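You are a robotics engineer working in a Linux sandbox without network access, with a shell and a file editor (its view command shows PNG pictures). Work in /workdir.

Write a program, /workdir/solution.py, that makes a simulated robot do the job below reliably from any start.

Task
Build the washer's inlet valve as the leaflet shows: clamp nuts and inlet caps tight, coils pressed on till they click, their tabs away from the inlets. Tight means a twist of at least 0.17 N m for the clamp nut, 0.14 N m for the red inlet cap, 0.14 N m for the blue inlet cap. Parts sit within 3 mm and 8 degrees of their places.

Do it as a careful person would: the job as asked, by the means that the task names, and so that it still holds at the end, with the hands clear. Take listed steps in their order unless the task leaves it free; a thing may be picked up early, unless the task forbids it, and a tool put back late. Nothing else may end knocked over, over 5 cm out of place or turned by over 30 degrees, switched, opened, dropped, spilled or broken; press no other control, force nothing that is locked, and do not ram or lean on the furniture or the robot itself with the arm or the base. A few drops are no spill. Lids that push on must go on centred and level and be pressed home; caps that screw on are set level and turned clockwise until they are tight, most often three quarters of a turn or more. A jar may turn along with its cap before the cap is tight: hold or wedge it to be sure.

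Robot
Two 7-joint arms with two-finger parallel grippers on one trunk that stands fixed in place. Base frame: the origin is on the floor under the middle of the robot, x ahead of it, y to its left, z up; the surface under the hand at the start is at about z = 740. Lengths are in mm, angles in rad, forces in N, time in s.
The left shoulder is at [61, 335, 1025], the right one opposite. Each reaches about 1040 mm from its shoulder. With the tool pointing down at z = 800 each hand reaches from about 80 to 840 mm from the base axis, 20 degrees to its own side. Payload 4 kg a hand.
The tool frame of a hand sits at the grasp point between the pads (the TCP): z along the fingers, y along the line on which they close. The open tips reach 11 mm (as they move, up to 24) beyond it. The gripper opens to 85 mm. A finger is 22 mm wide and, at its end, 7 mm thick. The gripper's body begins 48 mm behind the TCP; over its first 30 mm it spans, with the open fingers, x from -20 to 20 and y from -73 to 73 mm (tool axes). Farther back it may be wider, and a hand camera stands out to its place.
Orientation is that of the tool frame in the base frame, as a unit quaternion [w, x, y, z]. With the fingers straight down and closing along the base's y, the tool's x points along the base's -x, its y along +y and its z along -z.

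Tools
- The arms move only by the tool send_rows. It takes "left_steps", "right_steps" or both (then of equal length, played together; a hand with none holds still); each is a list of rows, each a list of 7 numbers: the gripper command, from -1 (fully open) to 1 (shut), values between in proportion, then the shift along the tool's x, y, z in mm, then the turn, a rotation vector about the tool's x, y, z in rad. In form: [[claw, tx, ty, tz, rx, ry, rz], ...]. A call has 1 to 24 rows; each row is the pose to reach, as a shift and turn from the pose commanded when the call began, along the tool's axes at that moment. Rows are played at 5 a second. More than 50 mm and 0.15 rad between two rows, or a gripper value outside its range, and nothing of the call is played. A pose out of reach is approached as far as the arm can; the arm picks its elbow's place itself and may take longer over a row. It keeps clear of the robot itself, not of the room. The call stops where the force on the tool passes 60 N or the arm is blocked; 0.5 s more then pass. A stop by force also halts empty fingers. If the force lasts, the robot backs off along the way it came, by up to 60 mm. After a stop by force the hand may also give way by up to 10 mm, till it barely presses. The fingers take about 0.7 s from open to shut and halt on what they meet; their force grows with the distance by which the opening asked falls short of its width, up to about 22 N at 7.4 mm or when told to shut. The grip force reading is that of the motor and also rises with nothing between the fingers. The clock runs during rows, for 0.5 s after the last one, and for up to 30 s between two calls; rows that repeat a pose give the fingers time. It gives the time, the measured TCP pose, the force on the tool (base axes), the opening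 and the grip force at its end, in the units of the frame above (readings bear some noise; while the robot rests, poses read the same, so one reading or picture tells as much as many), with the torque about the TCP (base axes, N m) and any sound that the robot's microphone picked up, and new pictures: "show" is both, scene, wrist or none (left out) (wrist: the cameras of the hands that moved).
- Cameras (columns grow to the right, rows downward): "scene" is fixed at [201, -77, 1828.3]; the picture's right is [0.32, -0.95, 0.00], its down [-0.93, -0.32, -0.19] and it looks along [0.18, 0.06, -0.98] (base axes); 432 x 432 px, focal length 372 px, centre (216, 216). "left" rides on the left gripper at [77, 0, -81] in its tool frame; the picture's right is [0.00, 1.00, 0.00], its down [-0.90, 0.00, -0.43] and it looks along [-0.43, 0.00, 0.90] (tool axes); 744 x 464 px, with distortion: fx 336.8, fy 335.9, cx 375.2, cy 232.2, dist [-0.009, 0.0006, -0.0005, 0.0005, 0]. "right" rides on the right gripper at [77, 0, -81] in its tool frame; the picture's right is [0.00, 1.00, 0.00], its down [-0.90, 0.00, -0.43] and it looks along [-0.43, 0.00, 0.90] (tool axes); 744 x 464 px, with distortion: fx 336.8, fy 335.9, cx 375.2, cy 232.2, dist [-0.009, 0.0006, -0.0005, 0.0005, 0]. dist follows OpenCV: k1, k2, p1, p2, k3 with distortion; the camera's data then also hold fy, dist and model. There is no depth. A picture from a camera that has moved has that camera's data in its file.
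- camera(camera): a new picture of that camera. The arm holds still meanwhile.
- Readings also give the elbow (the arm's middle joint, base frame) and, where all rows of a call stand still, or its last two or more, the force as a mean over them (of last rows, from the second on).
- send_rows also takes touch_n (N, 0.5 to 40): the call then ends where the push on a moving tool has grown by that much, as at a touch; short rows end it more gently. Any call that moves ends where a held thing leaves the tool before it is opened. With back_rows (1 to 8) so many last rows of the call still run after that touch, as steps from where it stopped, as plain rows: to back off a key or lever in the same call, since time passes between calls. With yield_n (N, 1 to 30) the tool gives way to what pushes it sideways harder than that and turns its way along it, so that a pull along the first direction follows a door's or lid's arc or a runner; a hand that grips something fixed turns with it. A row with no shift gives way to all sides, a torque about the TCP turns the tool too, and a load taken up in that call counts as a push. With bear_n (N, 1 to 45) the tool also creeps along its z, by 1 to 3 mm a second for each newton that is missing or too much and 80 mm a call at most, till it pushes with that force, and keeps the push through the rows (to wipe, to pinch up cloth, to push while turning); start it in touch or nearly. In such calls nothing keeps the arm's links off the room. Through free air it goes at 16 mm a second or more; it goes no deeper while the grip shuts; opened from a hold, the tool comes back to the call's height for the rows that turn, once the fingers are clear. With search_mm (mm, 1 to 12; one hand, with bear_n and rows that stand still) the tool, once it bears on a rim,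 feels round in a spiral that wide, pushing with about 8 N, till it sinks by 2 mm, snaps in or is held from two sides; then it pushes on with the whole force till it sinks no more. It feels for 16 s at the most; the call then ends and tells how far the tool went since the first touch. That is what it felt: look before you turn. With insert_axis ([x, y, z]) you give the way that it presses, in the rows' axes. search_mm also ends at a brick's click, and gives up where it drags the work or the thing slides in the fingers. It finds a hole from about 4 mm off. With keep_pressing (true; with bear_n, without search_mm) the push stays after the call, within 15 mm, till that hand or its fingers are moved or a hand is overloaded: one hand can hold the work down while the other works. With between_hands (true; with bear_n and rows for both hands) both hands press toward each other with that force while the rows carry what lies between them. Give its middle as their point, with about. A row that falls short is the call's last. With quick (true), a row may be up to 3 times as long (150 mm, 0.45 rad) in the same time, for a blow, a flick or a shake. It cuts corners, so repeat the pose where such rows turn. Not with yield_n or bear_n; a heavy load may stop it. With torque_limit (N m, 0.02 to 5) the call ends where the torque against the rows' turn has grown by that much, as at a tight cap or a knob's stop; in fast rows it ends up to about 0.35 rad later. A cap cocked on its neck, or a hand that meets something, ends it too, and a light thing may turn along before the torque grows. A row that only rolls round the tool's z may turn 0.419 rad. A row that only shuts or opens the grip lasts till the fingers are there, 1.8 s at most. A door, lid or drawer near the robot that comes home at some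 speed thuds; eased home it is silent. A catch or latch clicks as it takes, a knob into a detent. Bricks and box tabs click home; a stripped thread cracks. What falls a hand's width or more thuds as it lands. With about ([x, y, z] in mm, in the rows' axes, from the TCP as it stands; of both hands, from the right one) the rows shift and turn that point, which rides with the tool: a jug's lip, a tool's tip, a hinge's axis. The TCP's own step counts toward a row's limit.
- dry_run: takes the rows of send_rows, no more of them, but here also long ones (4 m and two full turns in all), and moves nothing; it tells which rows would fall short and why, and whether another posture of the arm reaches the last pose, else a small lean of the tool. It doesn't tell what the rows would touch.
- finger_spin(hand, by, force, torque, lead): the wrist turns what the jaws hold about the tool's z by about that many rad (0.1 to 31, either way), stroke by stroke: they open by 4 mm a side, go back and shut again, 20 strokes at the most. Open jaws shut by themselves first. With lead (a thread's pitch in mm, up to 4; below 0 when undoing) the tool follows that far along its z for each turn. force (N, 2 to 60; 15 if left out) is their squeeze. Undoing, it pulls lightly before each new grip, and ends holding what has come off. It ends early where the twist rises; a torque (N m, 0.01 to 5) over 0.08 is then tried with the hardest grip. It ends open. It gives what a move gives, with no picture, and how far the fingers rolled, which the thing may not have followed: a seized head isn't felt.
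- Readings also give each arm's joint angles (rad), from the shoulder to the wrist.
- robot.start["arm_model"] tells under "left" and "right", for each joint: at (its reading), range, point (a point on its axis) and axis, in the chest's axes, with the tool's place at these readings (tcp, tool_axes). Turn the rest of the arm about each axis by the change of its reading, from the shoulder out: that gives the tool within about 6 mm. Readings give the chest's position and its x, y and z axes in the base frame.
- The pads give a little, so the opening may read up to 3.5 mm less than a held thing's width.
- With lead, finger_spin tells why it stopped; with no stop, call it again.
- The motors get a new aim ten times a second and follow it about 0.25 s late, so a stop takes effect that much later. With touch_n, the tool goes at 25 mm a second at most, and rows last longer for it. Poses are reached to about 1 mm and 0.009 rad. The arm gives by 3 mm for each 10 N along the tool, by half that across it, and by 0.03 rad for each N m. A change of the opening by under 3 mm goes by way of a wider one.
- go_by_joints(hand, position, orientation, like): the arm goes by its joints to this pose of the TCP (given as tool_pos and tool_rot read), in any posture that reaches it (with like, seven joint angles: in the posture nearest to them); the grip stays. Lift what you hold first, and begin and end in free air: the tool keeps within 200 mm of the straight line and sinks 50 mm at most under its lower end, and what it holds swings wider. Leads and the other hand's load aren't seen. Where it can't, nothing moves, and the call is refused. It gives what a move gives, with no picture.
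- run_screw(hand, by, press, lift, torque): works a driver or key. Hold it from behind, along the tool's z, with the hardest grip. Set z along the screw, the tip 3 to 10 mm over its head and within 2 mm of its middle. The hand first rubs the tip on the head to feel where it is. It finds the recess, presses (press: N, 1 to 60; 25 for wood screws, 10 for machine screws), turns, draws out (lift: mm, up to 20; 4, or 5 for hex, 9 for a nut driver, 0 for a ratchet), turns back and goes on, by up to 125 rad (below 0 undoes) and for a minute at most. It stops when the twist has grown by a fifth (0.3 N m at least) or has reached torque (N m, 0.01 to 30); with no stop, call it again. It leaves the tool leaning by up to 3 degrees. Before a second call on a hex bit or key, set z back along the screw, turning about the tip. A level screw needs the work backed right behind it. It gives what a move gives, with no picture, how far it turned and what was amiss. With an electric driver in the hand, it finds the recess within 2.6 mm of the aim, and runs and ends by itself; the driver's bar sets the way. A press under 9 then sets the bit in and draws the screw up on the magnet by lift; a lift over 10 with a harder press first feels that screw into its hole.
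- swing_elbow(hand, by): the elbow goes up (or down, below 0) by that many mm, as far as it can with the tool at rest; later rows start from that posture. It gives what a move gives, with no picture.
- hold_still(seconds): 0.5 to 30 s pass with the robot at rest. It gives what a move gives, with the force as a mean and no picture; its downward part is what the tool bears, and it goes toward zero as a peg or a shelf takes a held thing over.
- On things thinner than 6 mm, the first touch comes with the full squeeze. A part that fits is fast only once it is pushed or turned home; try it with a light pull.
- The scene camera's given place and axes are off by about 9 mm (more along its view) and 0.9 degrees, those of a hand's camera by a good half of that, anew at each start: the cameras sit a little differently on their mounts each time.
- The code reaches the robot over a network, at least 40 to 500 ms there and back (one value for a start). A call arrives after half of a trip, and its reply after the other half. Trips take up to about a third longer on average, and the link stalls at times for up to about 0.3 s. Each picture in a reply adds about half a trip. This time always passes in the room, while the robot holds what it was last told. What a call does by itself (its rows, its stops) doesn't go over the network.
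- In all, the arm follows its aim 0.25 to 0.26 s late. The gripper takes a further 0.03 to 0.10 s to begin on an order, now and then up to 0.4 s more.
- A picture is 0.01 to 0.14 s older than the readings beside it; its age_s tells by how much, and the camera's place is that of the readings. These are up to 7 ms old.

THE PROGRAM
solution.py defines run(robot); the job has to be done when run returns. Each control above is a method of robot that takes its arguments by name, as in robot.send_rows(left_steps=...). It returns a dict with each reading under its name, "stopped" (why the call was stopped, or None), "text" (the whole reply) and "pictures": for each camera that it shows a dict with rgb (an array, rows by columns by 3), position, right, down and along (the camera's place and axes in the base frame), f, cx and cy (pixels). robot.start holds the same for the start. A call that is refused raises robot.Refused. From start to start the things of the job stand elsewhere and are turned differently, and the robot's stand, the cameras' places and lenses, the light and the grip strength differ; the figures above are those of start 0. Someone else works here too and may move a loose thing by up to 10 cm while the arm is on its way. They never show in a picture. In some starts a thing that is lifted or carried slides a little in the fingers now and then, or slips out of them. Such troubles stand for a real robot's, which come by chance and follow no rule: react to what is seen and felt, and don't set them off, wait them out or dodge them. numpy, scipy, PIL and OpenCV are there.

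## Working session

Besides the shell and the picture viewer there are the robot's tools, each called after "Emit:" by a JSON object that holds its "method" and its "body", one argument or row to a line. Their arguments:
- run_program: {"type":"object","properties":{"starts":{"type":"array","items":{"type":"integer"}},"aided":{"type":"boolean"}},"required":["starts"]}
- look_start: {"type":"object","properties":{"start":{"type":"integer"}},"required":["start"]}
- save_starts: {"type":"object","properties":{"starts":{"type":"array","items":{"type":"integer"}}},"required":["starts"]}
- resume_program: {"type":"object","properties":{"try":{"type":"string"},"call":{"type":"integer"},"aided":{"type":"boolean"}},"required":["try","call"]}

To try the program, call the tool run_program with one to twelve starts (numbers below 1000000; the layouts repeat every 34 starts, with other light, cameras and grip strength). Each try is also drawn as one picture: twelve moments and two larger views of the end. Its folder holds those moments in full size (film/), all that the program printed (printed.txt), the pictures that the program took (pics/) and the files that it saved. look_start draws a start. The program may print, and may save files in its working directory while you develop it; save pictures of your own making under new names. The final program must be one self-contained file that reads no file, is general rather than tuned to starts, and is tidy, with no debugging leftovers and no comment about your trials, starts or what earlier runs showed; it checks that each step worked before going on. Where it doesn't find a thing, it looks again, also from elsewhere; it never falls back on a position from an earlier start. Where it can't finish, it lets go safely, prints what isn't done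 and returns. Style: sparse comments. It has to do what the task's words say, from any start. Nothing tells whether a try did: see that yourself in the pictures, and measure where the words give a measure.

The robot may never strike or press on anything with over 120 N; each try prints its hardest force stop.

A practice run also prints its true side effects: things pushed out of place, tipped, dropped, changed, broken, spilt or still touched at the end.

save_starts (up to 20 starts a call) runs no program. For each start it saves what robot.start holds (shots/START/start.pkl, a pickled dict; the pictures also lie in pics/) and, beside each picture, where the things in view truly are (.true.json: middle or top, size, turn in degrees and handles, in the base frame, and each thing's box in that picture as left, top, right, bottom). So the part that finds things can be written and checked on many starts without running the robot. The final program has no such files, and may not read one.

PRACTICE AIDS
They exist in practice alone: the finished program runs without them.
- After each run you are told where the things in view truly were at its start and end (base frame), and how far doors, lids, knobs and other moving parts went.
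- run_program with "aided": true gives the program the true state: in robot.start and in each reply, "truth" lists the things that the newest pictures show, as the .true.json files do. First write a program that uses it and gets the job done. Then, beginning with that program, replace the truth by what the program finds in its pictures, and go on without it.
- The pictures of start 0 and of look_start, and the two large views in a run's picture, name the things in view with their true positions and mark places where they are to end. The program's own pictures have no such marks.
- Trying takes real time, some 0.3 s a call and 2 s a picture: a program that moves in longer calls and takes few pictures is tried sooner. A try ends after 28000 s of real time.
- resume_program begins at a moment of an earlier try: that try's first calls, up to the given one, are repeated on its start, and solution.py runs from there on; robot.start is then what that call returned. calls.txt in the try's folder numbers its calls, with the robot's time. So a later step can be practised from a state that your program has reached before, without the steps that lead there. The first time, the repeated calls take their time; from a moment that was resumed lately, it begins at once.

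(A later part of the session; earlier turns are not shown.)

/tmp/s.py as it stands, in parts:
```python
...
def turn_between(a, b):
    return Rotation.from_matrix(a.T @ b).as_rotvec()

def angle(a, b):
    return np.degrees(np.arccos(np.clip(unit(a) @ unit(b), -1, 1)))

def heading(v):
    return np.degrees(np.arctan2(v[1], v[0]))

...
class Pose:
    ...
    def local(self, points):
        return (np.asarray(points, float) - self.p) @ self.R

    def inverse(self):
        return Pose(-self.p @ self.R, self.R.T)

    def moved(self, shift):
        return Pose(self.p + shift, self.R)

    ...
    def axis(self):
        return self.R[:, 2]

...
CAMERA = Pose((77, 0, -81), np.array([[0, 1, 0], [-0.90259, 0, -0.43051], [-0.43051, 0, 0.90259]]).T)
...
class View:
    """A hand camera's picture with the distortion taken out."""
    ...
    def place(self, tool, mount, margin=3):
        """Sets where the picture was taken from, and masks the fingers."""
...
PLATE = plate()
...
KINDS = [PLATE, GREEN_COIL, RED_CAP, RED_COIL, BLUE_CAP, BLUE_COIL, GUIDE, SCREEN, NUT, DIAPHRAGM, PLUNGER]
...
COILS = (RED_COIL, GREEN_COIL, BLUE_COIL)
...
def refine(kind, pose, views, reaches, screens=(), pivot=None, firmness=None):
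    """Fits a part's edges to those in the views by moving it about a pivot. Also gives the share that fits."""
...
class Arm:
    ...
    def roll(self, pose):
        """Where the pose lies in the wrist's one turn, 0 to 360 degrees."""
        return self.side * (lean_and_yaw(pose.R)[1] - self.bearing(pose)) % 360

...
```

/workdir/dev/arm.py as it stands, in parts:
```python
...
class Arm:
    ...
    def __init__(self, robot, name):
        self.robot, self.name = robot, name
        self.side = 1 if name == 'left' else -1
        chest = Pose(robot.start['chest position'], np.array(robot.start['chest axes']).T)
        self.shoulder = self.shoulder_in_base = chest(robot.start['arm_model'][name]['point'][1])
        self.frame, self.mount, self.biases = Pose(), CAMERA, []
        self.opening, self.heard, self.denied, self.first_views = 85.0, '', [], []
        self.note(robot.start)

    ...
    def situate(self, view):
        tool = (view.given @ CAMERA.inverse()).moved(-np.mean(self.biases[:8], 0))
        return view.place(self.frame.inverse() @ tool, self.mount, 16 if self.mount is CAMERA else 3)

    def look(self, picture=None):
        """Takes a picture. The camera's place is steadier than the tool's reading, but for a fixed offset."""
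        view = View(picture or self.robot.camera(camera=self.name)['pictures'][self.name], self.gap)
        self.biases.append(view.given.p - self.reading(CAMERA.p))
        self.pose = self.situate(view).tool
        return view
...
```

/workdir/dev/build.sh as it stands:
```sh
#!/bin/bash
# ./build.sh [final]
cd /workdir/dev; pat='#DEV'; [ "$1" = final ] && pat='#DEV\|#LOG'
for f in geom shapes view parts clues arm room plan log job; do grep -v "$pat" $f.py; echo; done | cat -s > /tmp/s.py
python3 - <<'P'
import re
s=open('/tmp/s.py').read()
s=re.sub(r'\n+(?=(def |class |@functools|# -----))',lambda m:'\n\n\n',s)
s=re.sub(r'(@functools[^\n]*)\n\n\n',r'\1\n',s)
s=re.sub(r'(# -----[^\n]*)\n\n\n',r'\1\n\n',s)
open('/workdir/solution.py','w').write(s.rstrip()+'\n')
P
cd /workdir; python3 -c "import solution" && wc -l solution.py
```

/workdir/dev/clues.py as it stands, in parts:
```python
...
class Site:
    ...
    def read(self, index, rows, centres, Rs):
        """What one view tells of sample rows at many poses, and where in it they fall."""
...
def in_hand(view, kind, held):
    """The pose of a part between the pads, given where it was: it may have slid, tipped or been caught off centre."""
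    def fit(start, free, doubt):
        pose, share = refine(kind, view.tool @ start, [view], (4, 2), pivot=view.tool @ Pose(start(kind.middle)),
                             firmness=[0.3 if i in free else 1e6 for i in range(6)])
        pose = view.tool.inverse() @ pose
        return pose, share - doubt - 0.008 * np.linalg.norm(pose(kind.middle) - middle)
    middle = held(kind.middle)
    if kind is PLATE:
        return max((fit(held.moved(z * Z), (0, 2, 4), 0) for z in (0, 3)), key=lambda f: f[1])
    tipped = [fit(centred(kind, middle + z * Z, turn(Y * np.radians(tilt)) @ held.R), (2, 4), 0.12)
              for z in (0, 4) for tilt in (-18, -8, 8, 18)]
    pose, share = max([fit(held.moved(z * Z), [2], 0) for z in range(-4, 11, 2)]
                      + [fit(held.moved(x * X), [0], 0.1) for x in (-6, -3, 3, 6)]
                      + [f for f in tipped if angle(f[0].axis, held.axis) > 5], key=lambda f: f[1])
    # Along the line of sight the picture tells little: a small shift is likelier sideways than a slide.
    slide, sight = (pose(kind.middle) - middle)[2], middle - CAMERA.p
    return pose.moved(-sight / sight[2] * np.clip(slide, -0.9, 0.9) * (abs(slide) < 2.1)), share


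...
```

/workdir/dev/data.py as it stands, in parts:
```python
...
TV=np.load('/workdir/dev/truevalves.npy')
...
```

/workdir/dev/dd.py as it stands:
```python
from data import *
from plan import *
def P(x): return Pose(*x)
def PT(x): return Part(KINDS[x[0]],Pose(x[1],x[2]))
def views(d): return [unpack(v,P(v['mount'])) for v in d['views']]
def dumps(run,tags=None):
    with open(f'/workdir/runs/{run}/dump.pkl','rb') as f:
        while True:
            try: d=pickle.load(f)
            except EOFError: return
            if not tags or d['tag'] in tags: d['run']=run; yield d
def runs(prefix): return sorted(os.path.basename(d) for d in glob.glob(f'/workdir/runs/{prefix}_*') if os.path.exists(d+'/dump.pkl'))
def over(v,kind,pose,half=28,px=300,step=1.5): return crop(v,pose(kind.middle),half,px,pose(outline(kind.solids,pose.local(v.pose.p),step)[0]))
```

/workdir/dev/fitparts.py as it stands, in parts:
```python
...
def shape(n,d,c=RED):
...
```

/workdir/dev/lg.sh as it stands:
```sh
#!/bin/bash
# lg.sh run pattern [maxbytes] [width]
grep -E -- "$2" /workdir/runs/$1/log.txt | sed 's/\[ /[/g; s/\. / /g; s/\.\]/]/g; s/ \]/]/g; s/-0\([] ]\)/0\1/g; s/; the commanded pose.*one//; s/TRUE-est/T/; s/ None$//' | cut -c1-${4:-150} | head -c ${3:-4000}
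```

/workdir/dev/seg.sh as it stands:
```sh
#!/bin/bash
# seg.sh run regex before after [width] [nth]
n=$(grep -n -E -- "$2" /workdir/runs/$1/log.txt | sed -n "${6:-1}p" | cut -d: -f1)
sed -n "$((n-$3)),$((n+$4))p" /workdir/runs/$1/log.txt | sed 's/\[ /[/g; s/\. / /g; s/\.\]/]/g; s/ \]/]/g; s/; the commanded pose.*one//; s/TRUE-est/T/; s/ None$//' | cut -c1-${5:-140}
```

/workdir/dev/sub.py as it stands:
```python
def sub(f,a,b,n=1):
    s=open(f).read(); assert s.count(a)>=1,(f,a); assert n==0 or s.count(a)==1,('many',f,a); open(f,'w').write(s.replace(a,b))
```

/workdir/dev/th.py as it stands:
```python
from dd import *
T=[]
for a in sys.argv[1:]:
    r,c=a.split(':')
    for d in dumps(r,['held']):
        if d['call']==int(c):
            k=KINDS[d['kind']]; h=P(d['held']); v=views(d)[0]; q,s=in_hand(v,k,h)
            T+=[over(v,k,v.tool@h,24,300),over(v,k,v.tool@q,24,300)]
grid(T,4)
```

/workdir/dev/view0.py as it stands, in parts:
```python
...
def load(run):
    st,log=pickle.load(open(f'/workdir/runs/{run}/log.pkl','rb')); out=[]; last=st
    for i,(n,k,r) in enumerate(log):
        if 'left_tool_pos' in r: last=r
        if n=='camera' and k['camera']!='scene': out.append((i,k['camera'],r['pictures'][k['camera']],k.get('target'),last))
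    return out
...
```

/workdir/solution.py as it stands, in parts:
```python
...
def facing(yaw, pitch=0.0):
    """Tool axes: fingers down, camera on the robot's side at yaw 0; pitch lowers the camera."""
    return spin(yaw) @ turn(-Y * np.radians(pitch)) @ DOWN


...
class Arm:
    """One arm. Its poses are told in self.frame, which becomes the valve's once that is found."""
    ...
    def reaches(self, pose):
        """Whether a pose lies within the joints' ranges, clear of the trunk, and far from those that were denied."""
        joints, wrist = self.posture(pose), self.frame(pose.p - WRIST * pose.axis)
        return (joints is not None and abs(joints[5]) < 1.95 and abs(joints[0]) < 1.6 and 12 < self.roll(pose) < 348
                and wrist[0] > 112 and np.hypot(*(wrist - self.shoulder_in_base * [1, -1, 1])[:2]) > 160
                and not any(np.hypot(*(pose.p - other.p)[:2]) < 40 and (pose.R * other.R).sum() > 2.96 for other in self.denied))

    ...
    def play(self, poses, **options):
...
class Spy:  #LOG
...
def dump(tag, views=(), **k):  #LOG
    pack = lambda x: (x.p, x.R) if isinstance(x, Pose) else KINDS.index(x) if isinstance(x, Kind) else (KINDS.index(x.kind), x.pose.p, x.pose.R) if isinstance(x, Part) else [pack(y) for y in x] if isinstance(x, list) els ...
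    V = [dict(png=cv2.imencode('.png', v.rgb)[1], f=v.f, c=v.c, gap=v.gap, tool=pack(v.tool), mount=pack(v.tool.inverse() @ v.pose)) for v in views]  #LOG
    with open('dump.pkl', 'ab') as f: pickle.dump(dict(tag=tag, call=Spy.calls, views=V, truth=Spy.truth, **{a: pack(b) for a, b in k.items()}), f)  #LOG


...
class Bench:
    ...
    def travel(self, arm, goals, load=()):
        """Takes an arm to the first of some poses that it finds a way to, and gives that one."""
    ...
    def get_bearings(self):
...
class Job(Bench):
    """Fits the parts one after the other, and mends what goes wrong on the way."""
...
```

View /workdir/tmp/a.png

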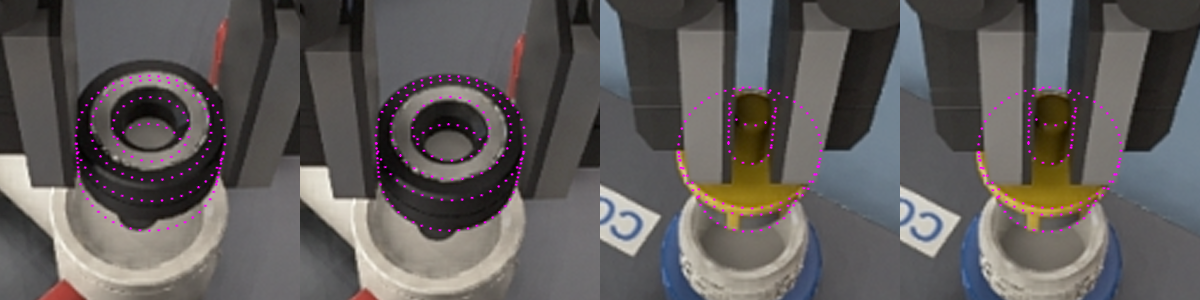

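```bash
cd /workdir/dev && cat > tq.py <<'E'
from dd import *
import collections
rows=collections.defaultdict(list); allr=[]
for r in runs('019')+runs('016'):
  last=None
  for d in dumps(r,['held']):
    k=KINDS[d['kind']]; h=P(d['held'])
    if k is PLATE or h.axis[2]>-.999: continue
    if last and last[0] is k and d['call']-last[1]<17: last=(k,d['call']); continue
    last=(k,d['call'])
    v=views(d)[0]; f=P(d['frame']); c=(v.tool@h)(k.middle+(6*X if k in COILS else 0))
    ts=[f.local(t['centre'])-c for t in d['truth'] if t['name'].split()[-1]==k.name.split()[-1]]
    if not ts: continue
    e=min(ts,key=np.linalg.norm)
    if np.linalg.norm(e)>8: continue
    e=e@v.tool.R
    fits=[refine(k,v.tool@h.moved(x*X),[v],(4,2),pivot=v.tool@Pose(h.moved(x*X)(k.middle)),firmness=[.3,.3,1e6,1e6,1e6,1e6]) for x in (-4,-2,0,2,4)]
    q,s=max(fits,key=lambda f:f[1]); a=(v.tool.inverse()@q)(k.middle)-h(k.middle)
    if s>.45: rows[r,round(d['views'][0]['mount'][0][0],1)].append([*a[:2],*e]); allr.append([*a[:2],*e])
for key,v in rows.items():
    v=np.array(v); print(key[0][:3]+key[0][9:],len(v),'app',np.median(v[:,:2],0).round(1),v[:,:2].std(0).round(1),'true',np.median(v[:,2:],0).round(1),v[:,2:].std(0).round(1))
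A=np.array(allr); ok=abs(A[:,4])<2.5; print(len(A),'slides',A[~ok].round(1)); A=A[ok]; print(np.polyfit(A[:,0],A[:,2],1),A[:,2].std(),(A[:,2]-A[:,0]).std(), np.polyfit(A[:,1],A[:,3],1))
E
python3 tq.py | sed 's/\[ */[/g; s/  */ /g'
```

```text
01912 9 app [-0.2 -0. ] [0.2 0.2] true [-0.2 -0.3 -1.3] [0.3 0.3 0.4]
01912 11 app [-0.3 0.3] [0.5 0.3] true [-0.2 0.2 -0.5] [0.7 0.2 0.4]
01913 9 app [0.1 -0. ] [1.3 0.4] true [-0.3 -0.1 -1.1] [0.3 0.3 0.5]
01913 8 app [-0.2 0.2] [0.4 0. ] true [0.1 -0.1 -0.6] [0.5 0.6 0.3]
01914 14 app [-0.2 0.1] [0.4 0.2] true [0. 0.2 -1.1] [0.4 0.3 0.5]
01914 4 app [-0.4 0.1] [1. 0.1] true [-0.5 0.1 -0.7] [1.2 0.3 0.3]
01915 11 app [-1.6 0.1] [0.5 0.2] true [-1.2 -0.7 -0.2] [0.4 0.3 0.3]
01915 8 app [0. 0.1] [1.3 0.4] true [-0. 0.1 -0.7] [0.3 0.3 0.3]
01916 9 app [-0.3 0.1] [0.8 0.1] true [-0.1 0.1 -1.5] [0.4 0.5 0.5]
01916 10 app [-0.3 0.1] [0.3 0.1] true [0.2 0.2 -0.9] [0.3 0.3 0.3]
01917 11 app [-0.7 0.1] [0.7 0.3] true [-0.4 0.1 -1.2] [0.7 0.3 0.4]
01918 5 app [-0.3 0.1] [0.3 0.1] true [-0.8 0.3 -0. ] [0.4 0.4 0.8]
01919 11 app [-0.2 -0. ] [0.5 0.3] true [0. -0.1 -1.2] [0.3 0.3 0.6]
01919 4 app [-0.1 0.1] [0.1 0.1] true [0.3 -0.4 -0.7] [0.2 0.7 0.3]
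01920 8 app [-0. -0.1] [0.2 0.3] true [0. -0.1 -1.6] [0.3 0.1 0.4]
01920 10 app [-0.2 0.1] [0.2 0.1] true [0.1 0.1 -0.4] [0.5 0.3 0.4]
0193 9 app [-0.1 -0.1] [0.7 0.2] true [-0.1 -0.1 -0.6] [0.4 0.3 0.5]
0193 6 app [-0.1 -0.2] [0.2 0.1] true [0.1 0. -0.8] [0.3 0.3 0.4]
0161 8 app [-0.1 0.4] [0.2 0.2] true [-0.1 0.2 -1. ] [0.4 0.3 0.4]
0161 10 app [0.1 0.2] [0.3 0.2] true [-0.3 0.2 -0.2] [0.4 0.4 0.4]
01610 4 app [-0.4 0.4] [0.6 0. ] true [-0.6 0.3 0.4] [0.4 0.3 0.3]
01610 1 app [-0.1 -0.1] [0. 0.] true [-0.5 0.4 -0.1] [0. 0. 0.]
01611 8 app [0.4 0.1] [0.7 0.2] true [0.2 -0.1 -1.1] [0.4 0.4 0.5]
01611 10 app [-0.2 0.2] [0.5 0.2] true [-0. -0.2 -0.5] [0.4 0.4 0.3]
0162 14 app [0. 0.1] [0.4 0.4] true [-0.2 -0.2 -0.4] [0.4 0.3 0.7]
0162 2 app [-0. 0.1] [0.4 0.1] true [0.2 -0.1 -1. ] [0.2 0.4 0.5]
0163 9 app [0.5 -0.1] [0.7 0.2] true [-0.3 -0.3 -0.7] [0.5 0.2 0.6]
0163 3 app [-0.2 -0.2] [0.3 0.1] true [-0. 0.2 0.4] [0.3 0.2 0.4]
0165 7 app [0. 0.] [0.1 0.1] true [-0.8 0.1 -1.9] [0.4 0.2 0.4]
0165 9 app [-0.2 0.2] [0.3 0.2] true [-0.1 -0.2 -1. ] [0.3 0.3 0.6]
0166 9 app [0. -0.1] [0.6 0.2] true [0.5 -0.1 -0.2] [0.3 0.3 0.2]
0166 7 app [-0. -0.1] [0.5 0.1] true [0.2 0.3 -0.2] [0.3 0.2 0.4]
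0167 7 app [-0. 0.1] [0.4 0.2] true [-0. -0. 0.1] [0.3 0.3 0.6]
0167 10 app [0.2 0.2] [0.6 0.4] true [-0. -0.4 -0.5] [0.4 0.4 0.4]
0168 5 app [0.2 0.2] [0.7 0.2] true [0. -0.1 -0.4] [0.4 0.2 0.5]
0169 8 app [0. 0.1] [0.3 0.2] true [-0.4 -0.5 -0.8] [0.4 0.3 0.5]
0169 7 app [-0.3 -0. ] [0.2 0.1] true [-0. 0.1 -0.5] [0.3 0.3 0.5]
295 slides []
[0.39 -0.05] 0.5414124037007256 0.6308992906228761 [0.08 -0.05]
```

```bash
cd /workdir/dev && ./seg.sh 019_start15 '== seat 10' 0 36 120 | grep -v ' ! '; python3 th.py 019_start15:597 019_start15:611 019_start15:640 019_start15:668
```

```text
583 838 == seat 10 clamp nut
589 845 measure clamp nut [118.7 -247.9 -2.5] tilt 0 sc 807 fit 0.71 lead 390 last 0.67 shift [-0.2 -0.4 -0.2] T [-265.6
593 852 grasp right gap 24.20 of 24.60 err [0.6 0 0.1] lean 0 F [-0.6 0.6 -0.1] rest
597 857 held clamp nut share 0.81 shift [0.7 0 0.2] [0 -0 0] gap 23.70 T [-173.9 -453.8 -92] tilt 7
605 865 touch clamp nut [0.7 1 3.3] entry 5.50 F [-1.1 1.7 -0.7]
606 867 press 5 {} [0.7 1 3.3] F [-1.8 1.2 4.3]
607 873 press 6 {'search_mm': 2.5} [0.5 0.8 3.2] F [-0.8 0.5 1.1]
611 876 held clamp nut share 0.73 shift [-0 0 -0] [0 -0 -0] gap 23.70 T [-173.8 -454.9 -95.7] tilt 7
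619 884 touch clamp nut [0.5 0.8 3.4] entry 5.50 F [-0.5 1.2 -0.9]
620 886 press 5 {} [0.5 0.8 3.4] F [1 2 4.1]
621 893 press 6 {'search_mm': 2.5} [0.7 1 3.2] F [-0.5 0.5 1.7]
625 896 held clamp nut share 0.69 shift [-0 0 -0] [0 -0 -0] gap 23.70 T [-172.5 -453.8 -94.7] tilt 7
633 904 touch clamp nut [0.7 0.7 3.4] entry 5.50 F [-0.1 0.1 0]
634 905 press 5 {} [0.7 0.7 3.4] F [0.6 0.5 3.4]
635 911 press 6 {'search_mm': 2.5} [0.5 0.5 3.3] F [1.2 0.7 -0.5]
636 913 SETBACK the clamp nut does not go home
640 916 held clamp nut share 0.78 shift [0.2 0 0] [0 -0 0] gap 23.70 T [-190.5 -134 -73.6] tilt 7
648 926 set down clamp nut left 3.24 [40.9 -224.6 3.2]
660 947 measure clamp nut [40 -225.1 9.7] tilt 0 sc 865 fit 0.76 lead 543 last 0.79 shift [-0.8 -0.6 0] T [-186.9 -133.9
664 955 grasp right gap 23.70 of 24.60 err [-0.2 0.5 -0.7] lean 0 F [0.1 0.3 0] rest
668 960 held clamp nut share 0.80 shift [-0 0 -2.3] [0 -0 0] gap 23.70 T [-174.2 -453.7 -99] tilt 7
676 968 touch clamp nut [0.2 0.5 2.5] entry 5.50 F [-0.3 0.3 -0.3]
677 969 press 5 {} [0.2 0.5 2.5] F [-1.2 -0.7 4.1]
678 975 press 6 {'search_mm': 2.5} [-0.1 0.2 2.4] F [0.4 0.5 -0.3]
682 978 held clamp nut share 0.81 shift [0.1 0 0] [0 -0 0] gap 23.70 T [-171.6 -454.2 -98.2] tilt 7
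690 986 touch clamp nut [0.1 0.3 2.4] entry 5.50 F [-0.2 -0.4 -0.6]
691 988 press 5 {} [-0 0.3 2.3] F [0.3 0.7 5.1]
692 1002 press 6 {'search_mm': 2.5} [0.3 0.6 2] F [-0.6 0.7 -0.6]
693 1010 spin [0.3 0.6 5] 2.50 total 2.50 37.20 [0.2 1.2 0]
697 1081 spin [-0.3 0.3 5.9] 14.00 total 16.49 37.20 [-0.8 -1 0.7]
701 1144 spin [0.1 0.2 0.6] 14.00 total 30.49 37.20 [0.9 -0.7 0.1]
```

View /workdir/tmp/a.png

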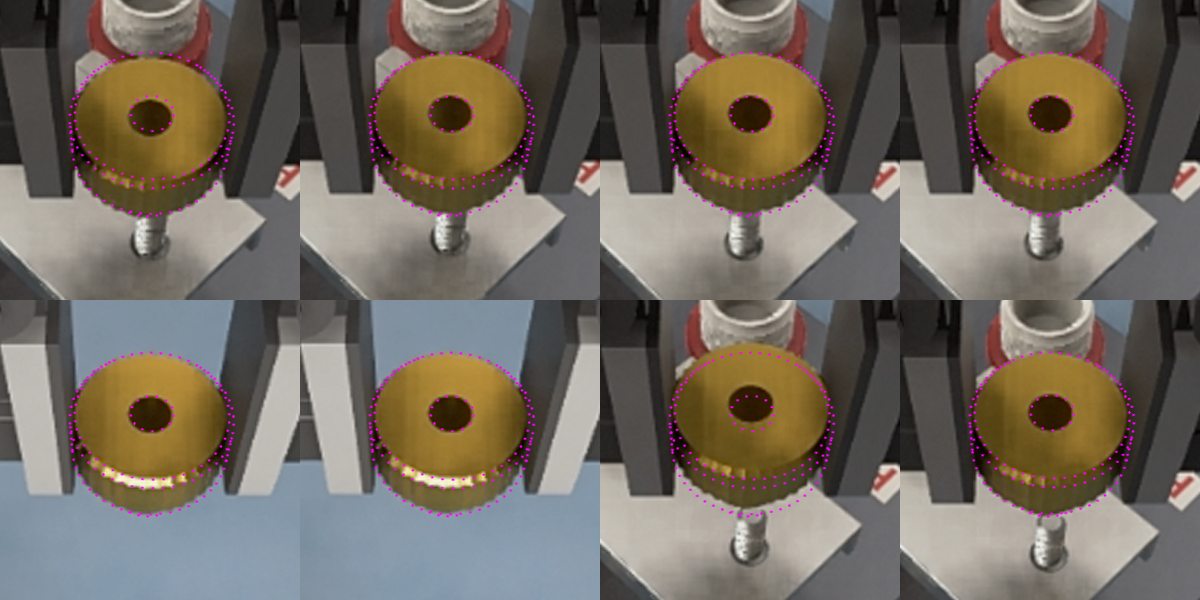

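```bash
cd /workdir/dev && cat > tq.py <<'E'
from dd import *
for s in (3,12,13,14,15,16,17,18,19,20):
    st=pickle.load(open(f'/workdir/shots/{s}/start.pkl','rb')); o=[]
    for n in ('left','right'):
        R=Rotation.from_quat(np.roll(st[n+'_tool_rot'],-1)).as_matrix(); t=Pose(st[n+'_tool_pos'],R); p=st['pictures'][n]
        G=np.array([p['right'],p['down'],p['along']]).T
        o+=[t.local(p['position'])-CAMERA.p,np.degrees(turn_between(R@CAMERA.R,G))]
    print(s,*o)
print([k for k in st['pictures']['right'] if k!='rgb'])
for r in ('019_start15','019_start14'):
    o=[]
    for d in dumps(r,['held']):
        f=P(d['frame']); o.append((*f.p.round(1),round(heading(f.R[:,0]),2),*(P(d['views'][0]['mount']).p-CAMERA.p).round(1)))
    for x in set(o): print(r,np.array(x),TV[int(r[9:])])
E
python3 tq.py; ls ../runs/019_start15/pics | head -8; cat ../runs/019_start15/pics/$(ls ../runs/019_start15/pics | grep json | sed -n 12p) | head -c 900
```

```text
3 [-0.7  0.1 -1. ] [-0.    0.03 -0.15] [-0.7  1.6  0.1] [ 0.01  0.04 -0.16]
12 [ 0.2  0.4 -1.1] [ 0.   -0.02 -0.01] [ 1.  -0.1  0. ] [-0.03 -0.02  0.  ]
13 [-0.5  0.2 -1. ] [-0.03 -0.1   0.05] [-0.4  1.7  0. ] [-0.04 -0.09  0.05]
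14 [-0.7  0.2 -1.5] [-0.05  0.09  0.01] [-1.1   1.67  0.31] [-0.06  0.    0.02]
15 [ 0.4  0.3 -1. ] [ 0.    0.03 -0.05] [ 2.8 -1.   0.8] [ 0.01  0.05 -0.03]
16 [-0.2  0.6 -1.1] [ 0.07 -0.04 -0.01] [1.2 0.4 0.1] [ 0.02 -0.03  0.  ]
17 [ 0.6  0.2 -1.2] [-0.15  0.05  0.07] [ 1.  -0.6 -0.3] [-0.09  0.06  0.06]
18 [-0.96 -0.25 -1.25] [0.04 0.   0.02] [-1.8  0.9 -0.1] [-0.02  0.03 -0.03]
19 [ 0.5   0.45 -1.2 ] [-0.04 -0.07  0.08] [ 1.6 -0.8  0.1] [-0.02  0.    0.  ]
20 [ 0.14 -0.35 -1.15] [-0.01 -0.03 -0.07] [-0.56 -1.4  -0.15] [-0.01  0.03 -0.07]
['position', 'right', 'down', 'along', 'f', 'cx', 'cy', 'fy', 'dist', 'model', 'age_s']
019_start15 [486.2    9.7  752.5    0.04  -7.5    5.5   -1.9 ] [486.  10.]
019_start15 [485.9  10.1 752.2  -0.    0.8  -5.5   2.2] [486.  10.]
019_start14 [636.1  110.5  751.7    0.02   7.2    2.2   -4.2 ] [636. 110.]
019_start14 [636.3  110.6  752.     0.07  -5.    -0.7    4.5 ] [636. 110.]
000_left.json
000_left.png
000_right.json
000_right.png
000_scene.json
000_scene.png
007_left.json
007_left.png
{"position": [545.1, 35.7, 974.8], "right": [1.0, 0.0035, -0.0022], "down": [0.0038, -0.9835, 0.1807], "along": [-0.0015, -0.1807, -0.9835], "f": 336.8, "cx": 375.2, "cy": 232.2, "fy": 335.9, "dist": [-0.009, 0.0006, -0.0005, 0.0005, 0], "model": "radial", "age_s": 0.048}
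```

```bash
cd /workdir/dev && ./build.sh && cat >> ../solution.py <<'E'


def run(robot):
    robot = Spy(robot); job = Job(robot); rows = []
    old = Arm.look
    def look(self, picture=None):
        v = old(self, picture); rows.append((self.name, v.given.p, v.given.R, self.reading.p, self.reading.R, self.joints)); return v
    Arm.look = look
    job.get_bearings()
    arm = job.arms[1]
    for x, y in ((-200, -350), (100, -350), (-200, 0), (50, -100)):
        for yaw in (0, 90, 180, 270):
            pose = Pose((x, y, 130), facing(yaw))
            if arm.reaches(pose):
                with contextlib.suppress(Setback):
                    job.travel(arm, [pose]); arm.look(); arm.play([arm.pose]); arm.look()
    pickle.dump(rows, open('bias.pkl', 'wb'))
E
```

```text
1967 solution.py
```

Emit:
{"method": "run_program", "body": {
  "starts": [15,18],
  "aided": true
}}

```text
start 15: the program ran to its end; ended at 119 s after 102 calls; force stops 0; side effects: none; picture: runs/020_start15/film.png
truly, at the start (base frame, mm): rubber diaphragm middle [591.0, 401.0, 746.0], turned 10.0 degrees; steel plunger middle [261.0, 75.0, 752.0], turned -143.0 degrees; plunger guide middle [588.0, 337.0, 774.0], turned 9.0 degrees; rubber diaphragm middle [268.0, -39.0, 746.0], turned 27.0 degrees; steel plunger middle [576.0, -14.0, 764.0], turned 146.0 degrees; plunger guide middle [269.0, 206.0, 767.0], turned 56.0 degrees; rubber diaphragm middle [265.0, 23.0, 746.0], turned -8.0 degrees; steel plunger middle [357.0, 168.0, 764.0], turned 59.0 degrees; plunger guide middle [356.0, 266.0, 774.0], turned -63.0 degrees; retainer plate middle [341.0, 33.0, 758.0], turned -86.0 degrees; filter screen middle [587.0, -79.0, 764.0], turned 70.0 degrees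; filter screen middle [371.0, -185.0, 764.0], turned -27.0 degrees; red solenoid coil middle [585.0, -147.0, 765.0], turned 161.0 degrees; green solenoid coil middle [530.0, -367.0, 753.0], turned 104.0 degrees; blue solenoid coil middle [613.0, 124.0, 756.0], turned 81.0 degrees; clamp nut middle [339.0, -349.0, 751.0], turned -149.0 degrees
truly, at the end (base frame, mm): rubber diaphragm middle [591.0, 401.0, 746.0], turned 10.0 degrees; steel plunger middle [261.0, 75.0, 752.0], turned -143.0 degrees; plunger guide middle [588.0, 337.0, 774.0], turned 9.0 degrees; rubber diaphragm middle [268.0, -39.0, 746.0], turned 27.0 degrees; steel plunger middle [576.0, -14.0, 764.0], turned 146.0 degrees; plunger guide middle [269.0, 206.0, 767.0], turned 56.0 degrees; rubber diaphragm middle [265.0, 23.0, 746.0], turned -8.0 degrees; steel plunger middle [357.0, 168.0, 764.0], turned 59.0 degrees; plunger guide middle [356.0, 266.0, 774.0], turned -63.0 degrees; retainer plate middle [341.0, 33.0, 758.0], turned -86.0 degrees; filter screen middle [587.0, -79.0, 764.0], turned 70.0 degrees; filter screen middle [371.0, -185.0, 764.0], turned -27.0 degrees; red solenoid coil middle [585.0, -147.0, 765.0], turned 161.0 degrees; green solenoid coil middle [530.0, -367.0, 753.0], turned 104.0 degrees; blue solenoid coil middle [613.0, 124.0, 756.0], turned 81.0 degrees; clamp nut middle [339.0, -349.0, 751.0], turned -149.0 degrees

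start 18: the program ran to its end; ended at 175 s after 105 calls; force stops 0; side effects: none; picture: runs/020_start18/film.png
truly, at the start (base frame, mm): rubber diaphragm middle [479.0, 319.0, 758.0], turned 178.0 degrees; steel plunger middle [398.0, 104.0, 764.0], turned -20.0 degrees; plunger guide middle [305.0, 356.0, 774.0], turned -130.0 degrees; rubber diaphragm middle [503.0, 196.0, 758.0], turned 174.0 degrees; steel plunger middle [271.0, 310.0, 744.0], turned -90.0 degrees; plunger guide middle [557.0, 383.0, 762.0], turned -178.0 degrees; rubber diaphragm middle [315.0, 193.0, 758.0], turned -11.0 degrees; steel plunger middle [361.0, 395.0, 752.0], turned -79.0 degrees; plunger guide middle [427.0, 393.0, 762.0], turned -153.0 degrees; retainer plate middle [335.0, 46.0, 758.0], turned 101.0 degrees; filter screen middle [320.0, -284.0, 764.0], turned 79.0 degrees; filter screen middle [378.0, -177.0, 764.0], turned -69.0 degrees; red solenoid coil middle [607.0, -112.0, 753.0], turned 150.0 degrees; green solenoid coil middle [582.0, -372.0, 753.0], turned 99.0 degrees; blue solenoid coil middle [545.0, -254.0, 765.0], turned -87.0 degrees; clamp nut middle [273.0, -239.0, 750.0], turned 21.0 degrees
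truly, at the end (base frame, mm): rubber diaphragm middle [479.0, 319.0, 758.0], turned 178.0 degrees; steel plunger middle [398.0, 104.0, 764.0], turned -20.0 degrees; plunger guide middle [305.0, 356.0, 774.0], turned -130.0 degrees; plunger guide middle [557.0, 383.0, 762.0], turned -178.0 degrees; steel plunger middle [361.0, 395.0, 752.0], turned -79.0 degrees; plunger guide middle [427.0, 393.0, 762.0], turned -153.0 degrees; retainer plate middle [335.0, 46.0, 758.0], turned 101.0 degrees; filter screen middle [320.0, -284.0, 764.0], turned 79.0 degrees; filter screen middle [378.0, -177.0, 764.0], turned -69.0 degrees; red solenoid coil middle [607.0, -112.0, 753.0], turned 150.0 degrees; green solenoid coil middle [582.0, -372.0, 753.0], turned 99.0 degrees; blue solenoid coil middle [545.0, -254.0, 765.0], turned -87.0 degrees; clamp nut middle [273.0, -239.0, 750.0], turned 21.0 degrees; red inlet cap middle [321.0, -181.0, 768.0], turned 90.0 degrees; clamp nut middle [419.0, -303.0, 762.0], turned -112.0 degrees; blue inlet cap middle [569.0, -307.0, 768.0], turned -25.0 degrees
```

```bash
cd /workdir/dev && ./build.sh; cat > tq.py <<'E'
from dd import *
np.set_printoptions(precision=1)
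for s in (15,18):
    rows=[r for r in pickle.load(open(glob.glob(f'../runs/020_start{s}/bias.pkl')[0],'rb')) if r[0]=='right']
    B=[];A=[]
    for n,gp,gR,p,R,j in rows:
        b=gp-Pose(p,R)(CAMERA.p); b2=(Pose(gp,gR)@CAMERA.inverse()).p-p; B.append(b2); A.append(np.c_[np.eye(3),R])
        if s==15 and len(B)%2: print(p.round(),round(heading(-R[:,0])),'world',b2,'tool',b2@R,'rot',np.degrees(turn_between(R@CAMERA.R,gR)).round(2))
    B=np.array(B); A=np.array(A)
    for nm,cols in (('world',slice(0,3)),('tool',slice(3,6)),('both',slice(0,6))):
        M=A[:,:,cols].reshape(-1,A[:,:,cols].shape[2]); x=np.linalg.lstsq(M,B.ravel(),rcond=.05)[0]; print(s,nm,x,(B.ravel()-M@x).reshape(-1,3).std(0).round(2).tolist())
E
python3 tq.py
```

```text
1967 solution.py
[ 431. -159. 1100.] 0 world [-2.8 -0.9 -0.8] tool [ 2.8 -0.9  0.8] rot [ 0.   0.1 -0. ]
[483.  57. 881.] -90 world [-1.2  0.1 -1.1] tool [ 0.4 -1.2  1. ] rot [ 0.1 -0.1 -0.1]
[484. -34. 882.] 90 world [-1.6 -2.6 -1.8] tool [3.  1.6 1.1] rot [0.  0.1 0.1]
[ 287. -340.  883.] 91 world [-1.  -2.4 -0.6] tool [2.4 1.1 0.6] rot [-0.1 -0.   0. ]
[ 292. -341.  880.] -180 world [ 0.5 -1.1 -0.5] tool [0.5 1.1 0.5] rot [ 0.  -0.   0.1]
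[ 287. -341.  882.] -89 world [-1.2  0.6 -0.6] tool [ 0.6 -1.2  0.6] rot [ 0.1  0.1 -0. ]
[ 588. -341.  882.] 91 world [-1.3 -2.5 -0.4] tool [2.5 1.3 0.4] rot [ 0. -0.  0.]
[ 591. -337.  882.] -180 world [ 0.1 -1.1 -0.7] tool [0.1 1.1 0.7] rot [-0.1  0.1 -0.1]
[ 588. -339.  882.] -90 world [-1.1  0.3 -0.6] tool [ 0.3 -1.1  0.6] rot [-0.  0. -0.]
[282.   4. 887.] 1 world [-2.8 -1.  -0.6] tool [ 2.8 -1.   0.6] rot [ 0.1 -0.  -0.1]
[290.   9. 878.] 90 world [-1.5 -2.3 -0.6] tool [2.3 1.5 0.6] rot [0. 0. 0.]
[286.  10. 882.] -179 world [ 0.1 -1.1 -0.5] tool [0.1 1.1 0.5] rot [ 0.1  0.  -0. ]
[286.   9. 882.] -90 world [-1.3  0.9 -1. ] tool [ 0.9 -1.3  1. ] rot [ 0. -0. -0.]
[536. -91. 881.] 0 world [-2.6 -1.  -0.5] tool [ 2.6 -1.   0.6] rot [ 0.  0. -0.]
[539. -90. 882.] 91 world [-1.2 -2.3 -0.3] tool [2.3 1.2 0.3] rot [0.  0.1 0. ]
[537. -90. 881.] -180 world [ 0.2 -1.  -0.3] tool [0.2 1.  0.3] rot [ 0.1  0.  -0.1]
[536. -88. 882.] -90 world [-1.1  0.3 -0.3] tool [ 0.3 -1.1  0.3] rot [-0.  -0.   0.1]
15 world [-1.1 -1.  -0.6] [1.0, 1.05, 0.31]
15 tool [1.3 0.1 0.6] [0.21, 0.19, 0.26]
15 both [-1.3 -1.  -0.3  1.5  0.1  0.3] [0.18, 0.17, 0.26]
18 world [ 1.8  0.8 -0.1] [0.19, 0.2, 0.26]
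18 tool [ 0.1 -0.1  0.1] [0.21, 0.24, 0.26]
18 both [ 1.8  0.8 -0.  -0.1  0.   0. ] [0.18, 0.18, 0.26]
```

```bash
cd /workdir/dev && cat > tq.py <<'E'
from dd import *
A=[]
for s in range(34):
    st=pickle.load(open(f'/workdir/shots/{s}/start.pkl','rb'))
    for n in ('left','right'):
        R=Rotation.from_quat(np.roll(st[n+'_tool_rot'],-1)).as_matrix(); t=Pose(st[n+'_tool_pos'],R); p=st['pictures'][n]
        G=np.array([p['right'],p['down'],p['along']]).T
        A.append([*(t.local(p['position'])-CAMERA.p),*np.degrees(turn_between(R@CAMERA.R,G)),p['f'],p['cx'],p['cy'],*p['rgb'].shape[:2]])
A=np.array(A); print(A.min(0),A.max(0),A.std(0),sep='\n')
E
python3 tq.py; ./seg.sh 019_start12 '== seat 15' 0 14 150; ./seg.sh 019_start12 'SETBACK the arm found no way' 2 3 150 4;  ./seg.sh 019_start13 'SETBACK the arm found no way' 3 3 150
```

```text
[ -1.9   -2.1   -1.5   -0.15  -0.11  -0.16 336.8  375.2  232.2  464.   744.  ]
[  2.8    1.7    2.8    0.15   0.11   0.12 336.8  375.2  232.2  464.   744.  ]
[0.95 0.86 0.7  0.05 0.05 0.06 0.   0.   0.   0.   0.  ]
980 1784 == seat 15 filter screen
986 1794 measure filter screen [-64.4 -256.9 12.7] tilt 1 sc 632 fit 0.68 lead 399 last 0.72 shift [-0.4 0.2 0.9] T [0.3 -0.1 -0.4] tilt 0
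990 1802 grasp right gap 6.70 of 6.80 err [0.9 -1.1 0.2] lean 0 F [0.4 -0.4 -0.3] rest
994 1807 held filter screen share 0.73 shift [-0.6 0 -0] [-0 0 -0] gap 6.70 T [0.4 0 1.1] tilt 1
1002 1818 touch filter screen [-0.5 -0.6 -0.4] entry 11.00 F [-0.3 -0.2 -0.4]
1003 1820 press 5 {} [-0.5 -0.5 -0.6] F [-1.2 -1.1 4]
1008 1825 verify filter screen share 0.84 [-0.1 0 0] T [-0.2 0.9 0.2] tilt 0
1008 1825 == seat 16 filter screen
1014 1835 measure filter screen [97.8 -234.3 13] tilt 1 sc 538 fit 0.58 lead 365 last 0.57 shift [-0.3 -0.2 1.1] T [0.2 0.2 -0.6] tilt 0
1018 1843 grasp right gap 6.50 of 6.80 err [-1.6 -0.2 -0.5] lean 0 F [0.1 -0.5 -0.3] rest
1079 1844 SETBACK the arm found no way there
1164 1854 SETBACK the arm found no way there
1249 1867 SETBACK the arm found no way there
1253 1882 held filter screen share 0.81 shift [0 0 0] [-0 -0 0] gap 6.50 T [0.2 0.3 0.5] tilt 1
1261 1893 set down filter screen left -0.10 [-4.6 -194.8 -0.1]
1318 1940 verify filter screen share 0.82 [0.3 -0.2 0] T [0.7 -0.1 0.2] tilt 0
1318 1940 == seat 17 red inlet cap
1329 1944 SETBACK the arm found no way there
1343 1957 measure red inlet cap [-6.4 -371.1 4.2] tilt 1 sc 1866 fit 0.82 lead 267 last 0.79 shift [-0.3 -0.1 -0.1] T [0.3 0 0.2] tilt 0
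1347 1964 grasp right gap 34.50 of 34.40 err [0.6 0.6 -0.1] lean 0 F [1 0.2 0.4] rest
1351 1970 held red inlet cap share 0.67 shift [0 0 0] [-0 -0 -0] gap 34.50 T [0.8 0.6 0.2] tilt 0
536 1041 grasp right gap 24.00 of 24.60 err [0.1 0.4 0.2] lean 21 F [-0.6 -0.3 -0.1] rest 90
540 1046 held clamp nut share 0.70 shift [-0.3 0 0] [-0 -0 -0] gap 24.00 T [-0.6 0 0.4] tilt 88
545 1056 set down clamp nut left -0.18 [-116.6 -185.3 12.1]
558 1067 SETBACK the arm found no way there
568 1086 measure clamp nut [-125.6 -180.2 11.5] tilt 91 sc 664 fit 0.64 lead 397 last 0.64 shift [-0.7 0.1 -0.8] T [0.5 0.7 0.8] tilt 90
572 1096 grasp right gap 24.80 of 24.60 err [-0 0.5 -0.3] lean 54 F [-0.9 0 0.6] rest 0
576 1102 held clamp nut share 0.75 shift [0.4 0 0] [0 -0 0] gap 24.80 T [0.4 0.1 0.1] tilt 1
```

```bash
cd /workdir/dev && python3 - <<'E'
from sub import sub
sub('arm.py','''        self.frame, self.mount, self.biases = Pose(), CAMERA, []
''','''        self.frame, self.mount, self.sightings = Pose(), CAMERA, []
''')
sub('arm.py','''        tool = (view.given @ CAMERA.inverse()).moved(-np.mean(self.biases[:8], 0))
        return view.place(self.frame.inverse() @ tool, self.mount, 16 if self.mount is CAMERA else 3)

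    def look(self, picture=None):
        """Takes a picture. The camera's place is steadier than the tool's reading, but for a fixed offset."""
        view = View(picture or self.robot.camera(camera=self.name)['pictures'][self.name], self.gap)
        self.biases.append(view.given.p - self.reading(CAMERA.p))
''','''        """The camera's given place is steadier than the tool's reading, but is offset in the base's and the tool's axes."""
        pairs, tool = self.sightings[:17], view.given @ CAMERA.inverse()
        offsets = np.linalg.lstsq(np.vstack([np.c_[np.eye(3), seen.R] for seen, _ in pairs] + [0.15 * np.eye(6)]),
                                  np.concatenate([seen.p - read.p for seen, read in pairs] + [np.zeros(6)]), rcond=None)[0]
        tool = tool.moved(-offsets[:3] - tool.R @ offsets[3:])
        return view.place(self.frame.inverse() @ tool, self.mount, 16 if self.mount is CAMERA else 3)

    def look(self, picture=None):
        view = View(picture or self.robot.camera(camera=self.name)['pictures'][self.name], self.gap)
        self.sightings.append((view.given @ CAMERA.inverse(), self.reading))
''')
sub('clues.py','''    # Along the line of sight the picture tells little: a small shift is likelier sideways than a slide.
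    slide, sight = (pose(kind.middle) - middle)[2], middle - CAMERA.p
    return pose.moved(-sight / sight[2] * np.clip(slide, -0.9, 0.9) * (abs(slide) < 2.1)), share
''','''    # Along the line of sight the picture tells little: all but a clear slide downward is likelier a shift sideways.
    slide, sight = (pose(kind.middle) - middle)[2], middle - CAMERA.p
    if slide < 2.1 and angle(pose.axis, held.axis) < 5:
        pose = pose.moved(-sight / sight[2] * slide)
        pose = pose.moved(-np.clip(0.35 * (pose(kind.middle) - middle), -0.5, 0.5))
    return pose, share
''')
E
./build.sh; python3 mkresume.py 019_start12 1018 '''arm=right; arm.opening=0; held=top_holds(SCREEN)[0][1].inverse(); room=job.room()
    np.set_printoptions(precision=2); log(arm.pose.p, lean_and_yaw(arm.pose.R), arm.joints, arm.posture(arm.pose), arm.roll(arm.pose))
    for c,t in seat_tools(arm,room,seat,held,7)[:8]:
        g=t.moved(50*Z); P=arm.path(arm.pose,g); log(c,arm.roll(g),arm.posture(g),robot.dry_run(**arm.rows(arm.pose,P[::-(len(P)//20+1)][::-1]))["text"][:330])
    return'''
```

```text
1973 solution.py
```

Emit:
{"method": "resume_program", "body": {
  "try": "019_start12",
  "call": 1018,
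  "aided": true
}}

```text
start 12: the program ran to its end; ended at 1844 s after 8 calls; force stops 0; side effects: valve screen cold is still touched; picture: runs/021_start12/film.png
truly, at the start (base frame, mm): rubber diaphragm middle [452.0, 253.0, 758.0], turned -4.0 degrees; steel plunger middle [459.0, 317.0, 764.0], turned 18.0 degrees; plunger guide middle [738.0, 189.0, 774.0], turned 174.0 degrees; rubber diaphragm middle [549.0, 252.0, 758.0], turned 38.0 degrees; steel plunger middle [541.0, 54.0, 764.0], turned -150.0 degrees; plunger guide middle [493.0, 160.0, 774.0], turned -73.0 degrees; rubber diaphragm middle [540.0, 113.0, 758.0], turned 12.0 degrees; steel plunger middle [530.0, -47.0, 764.0], turned 140.0 degrees; plunger guide middle [719.0, 353.0, 774.0], turned -134.0 degrees; retainer plate middle [490.0, 10.0, 758.0], turned -90.0 degrees; filter screen middle [572.0, -247.0, 764.0], turned -123.0 degrees; filter screen middle [734.0, -224.0, 764.0], turned 86.0 degrees; red solenoid coil middle [771.0, -161.0, 753.0], turned -84.0 degrees; green solenoid coil middle [757.0, -320.0, 758.0], turned -2.0 degrees; blue solenoid coil middle [787.0, -238.0, 753.0], turned -127.0 degrees; clamp nut middle [563.0, -366.0, 752.0], turned 14.0 degrees
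truly, at the end (base frame, mm): rubber diaphragm middle [660.0, -38.0, 798.0], turned -64.0 degrees; steel plunger middle [660.0, -38.0, 810.0], turned -11.0 degrees; plunger guide middle [660.0, 58.0, 818.0], turned -129.0 degrees; rubber diaphragm middle [661.0, 10.0, 798.0], turned 46.0 degrees; steel plunger middle [660.0, 58.0, 810.0], turned -15.0 degrees; plunger guide middle [660.0, 10.0, 818.0], turned 18.0 degrees; rubber diaphragm middle [660.0, 58.0, 798.0], turned 15.0 degrees; steel plunger middle [661.0, 10.0, 810.0], turned 179.0 degrees; plunger guide middle [660.0, -38.0, 818.0], turned -101.0 degrees; retainer plate middle [660.0, 9.0, 804.0], turned -90.0 degrees; filter screen middle [602.0, 51.0, 798.0], turned -93.0 degrees; filter screen middle [734.0, -223.0, 765.0], turned 86.0 degrees; red solenoid coil middle [666.0, 58.0, 824.0], turned -90.0 degrees; green solenoid coil middle [666.0, 10.0, 824.0], turned -89.0 degrees; blue solenoid coil middle [666.0, -38.0, 824.0], turned -89.0 degrees; clamp nut middle [660.0, -85.0, 820.0], turned -172.0 degrees
```

```bash
cd /workdir/dev && ./build.sh; ./lg.sh 021_start12 . 3500 420
```

```text
1973 solution.py
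0 0 [95.98 -234.34 39.34] (array([0., 0., 0]), np.float64(-150.38807446250112)) [-0.13 1.51 -1.69 0.73 -1.52 -1.69 3.07] [0.16 1.15 0 0.73 0 1.26 0.36] 159.58
1 0 -3.88 185.26 [0.62 1.02 0 0.75 0 1.38 -0.09] every row is in reach
2 0 -3.78 170.26 [0.62 1.02 0 0.75 0 1.38 0.17] every row is in reach
3 0 -3.55 200.26 [0.62 1.02 0 0.75 0 1.38 -0.35] every row is in reach
4 0 -3.22 215.26 [0.62 1.02 0 0.75 0 1.38 -0.62] every row is in reach
5 0 -2.88 230.26 [0.62 1.02 0 0.75 0 1.38 -0.88] every row is in reach
6 0 -2.55 245.26 [0.62 1.02 0 0.75 0 1.38 -1.14] every row is in reach
7 0 -1.45 65.26 [0.62 1.02 0 0.75 0 1.38 2] right hand would fall short: row 1, 2, 3, 4, 5, 6, 7, 8, 9, 10, 11, 12, 13, 14, 15, 16 (row 1: joint 7 at its end (1 is at the shoulder); short by 19.0 mm and 0.14 rad; another posture of the arm reaches the last pose)
8 0 -1.45 155.26 [0.62 1.02 0 0.75 0 1.38 0.43] right hand would fall short: row 7 (row 7: joint 7 at its end (1 is at the shoulder); short by 46.0 mm and 0.087 rad; another posture of the arm reaches the last pose)
```

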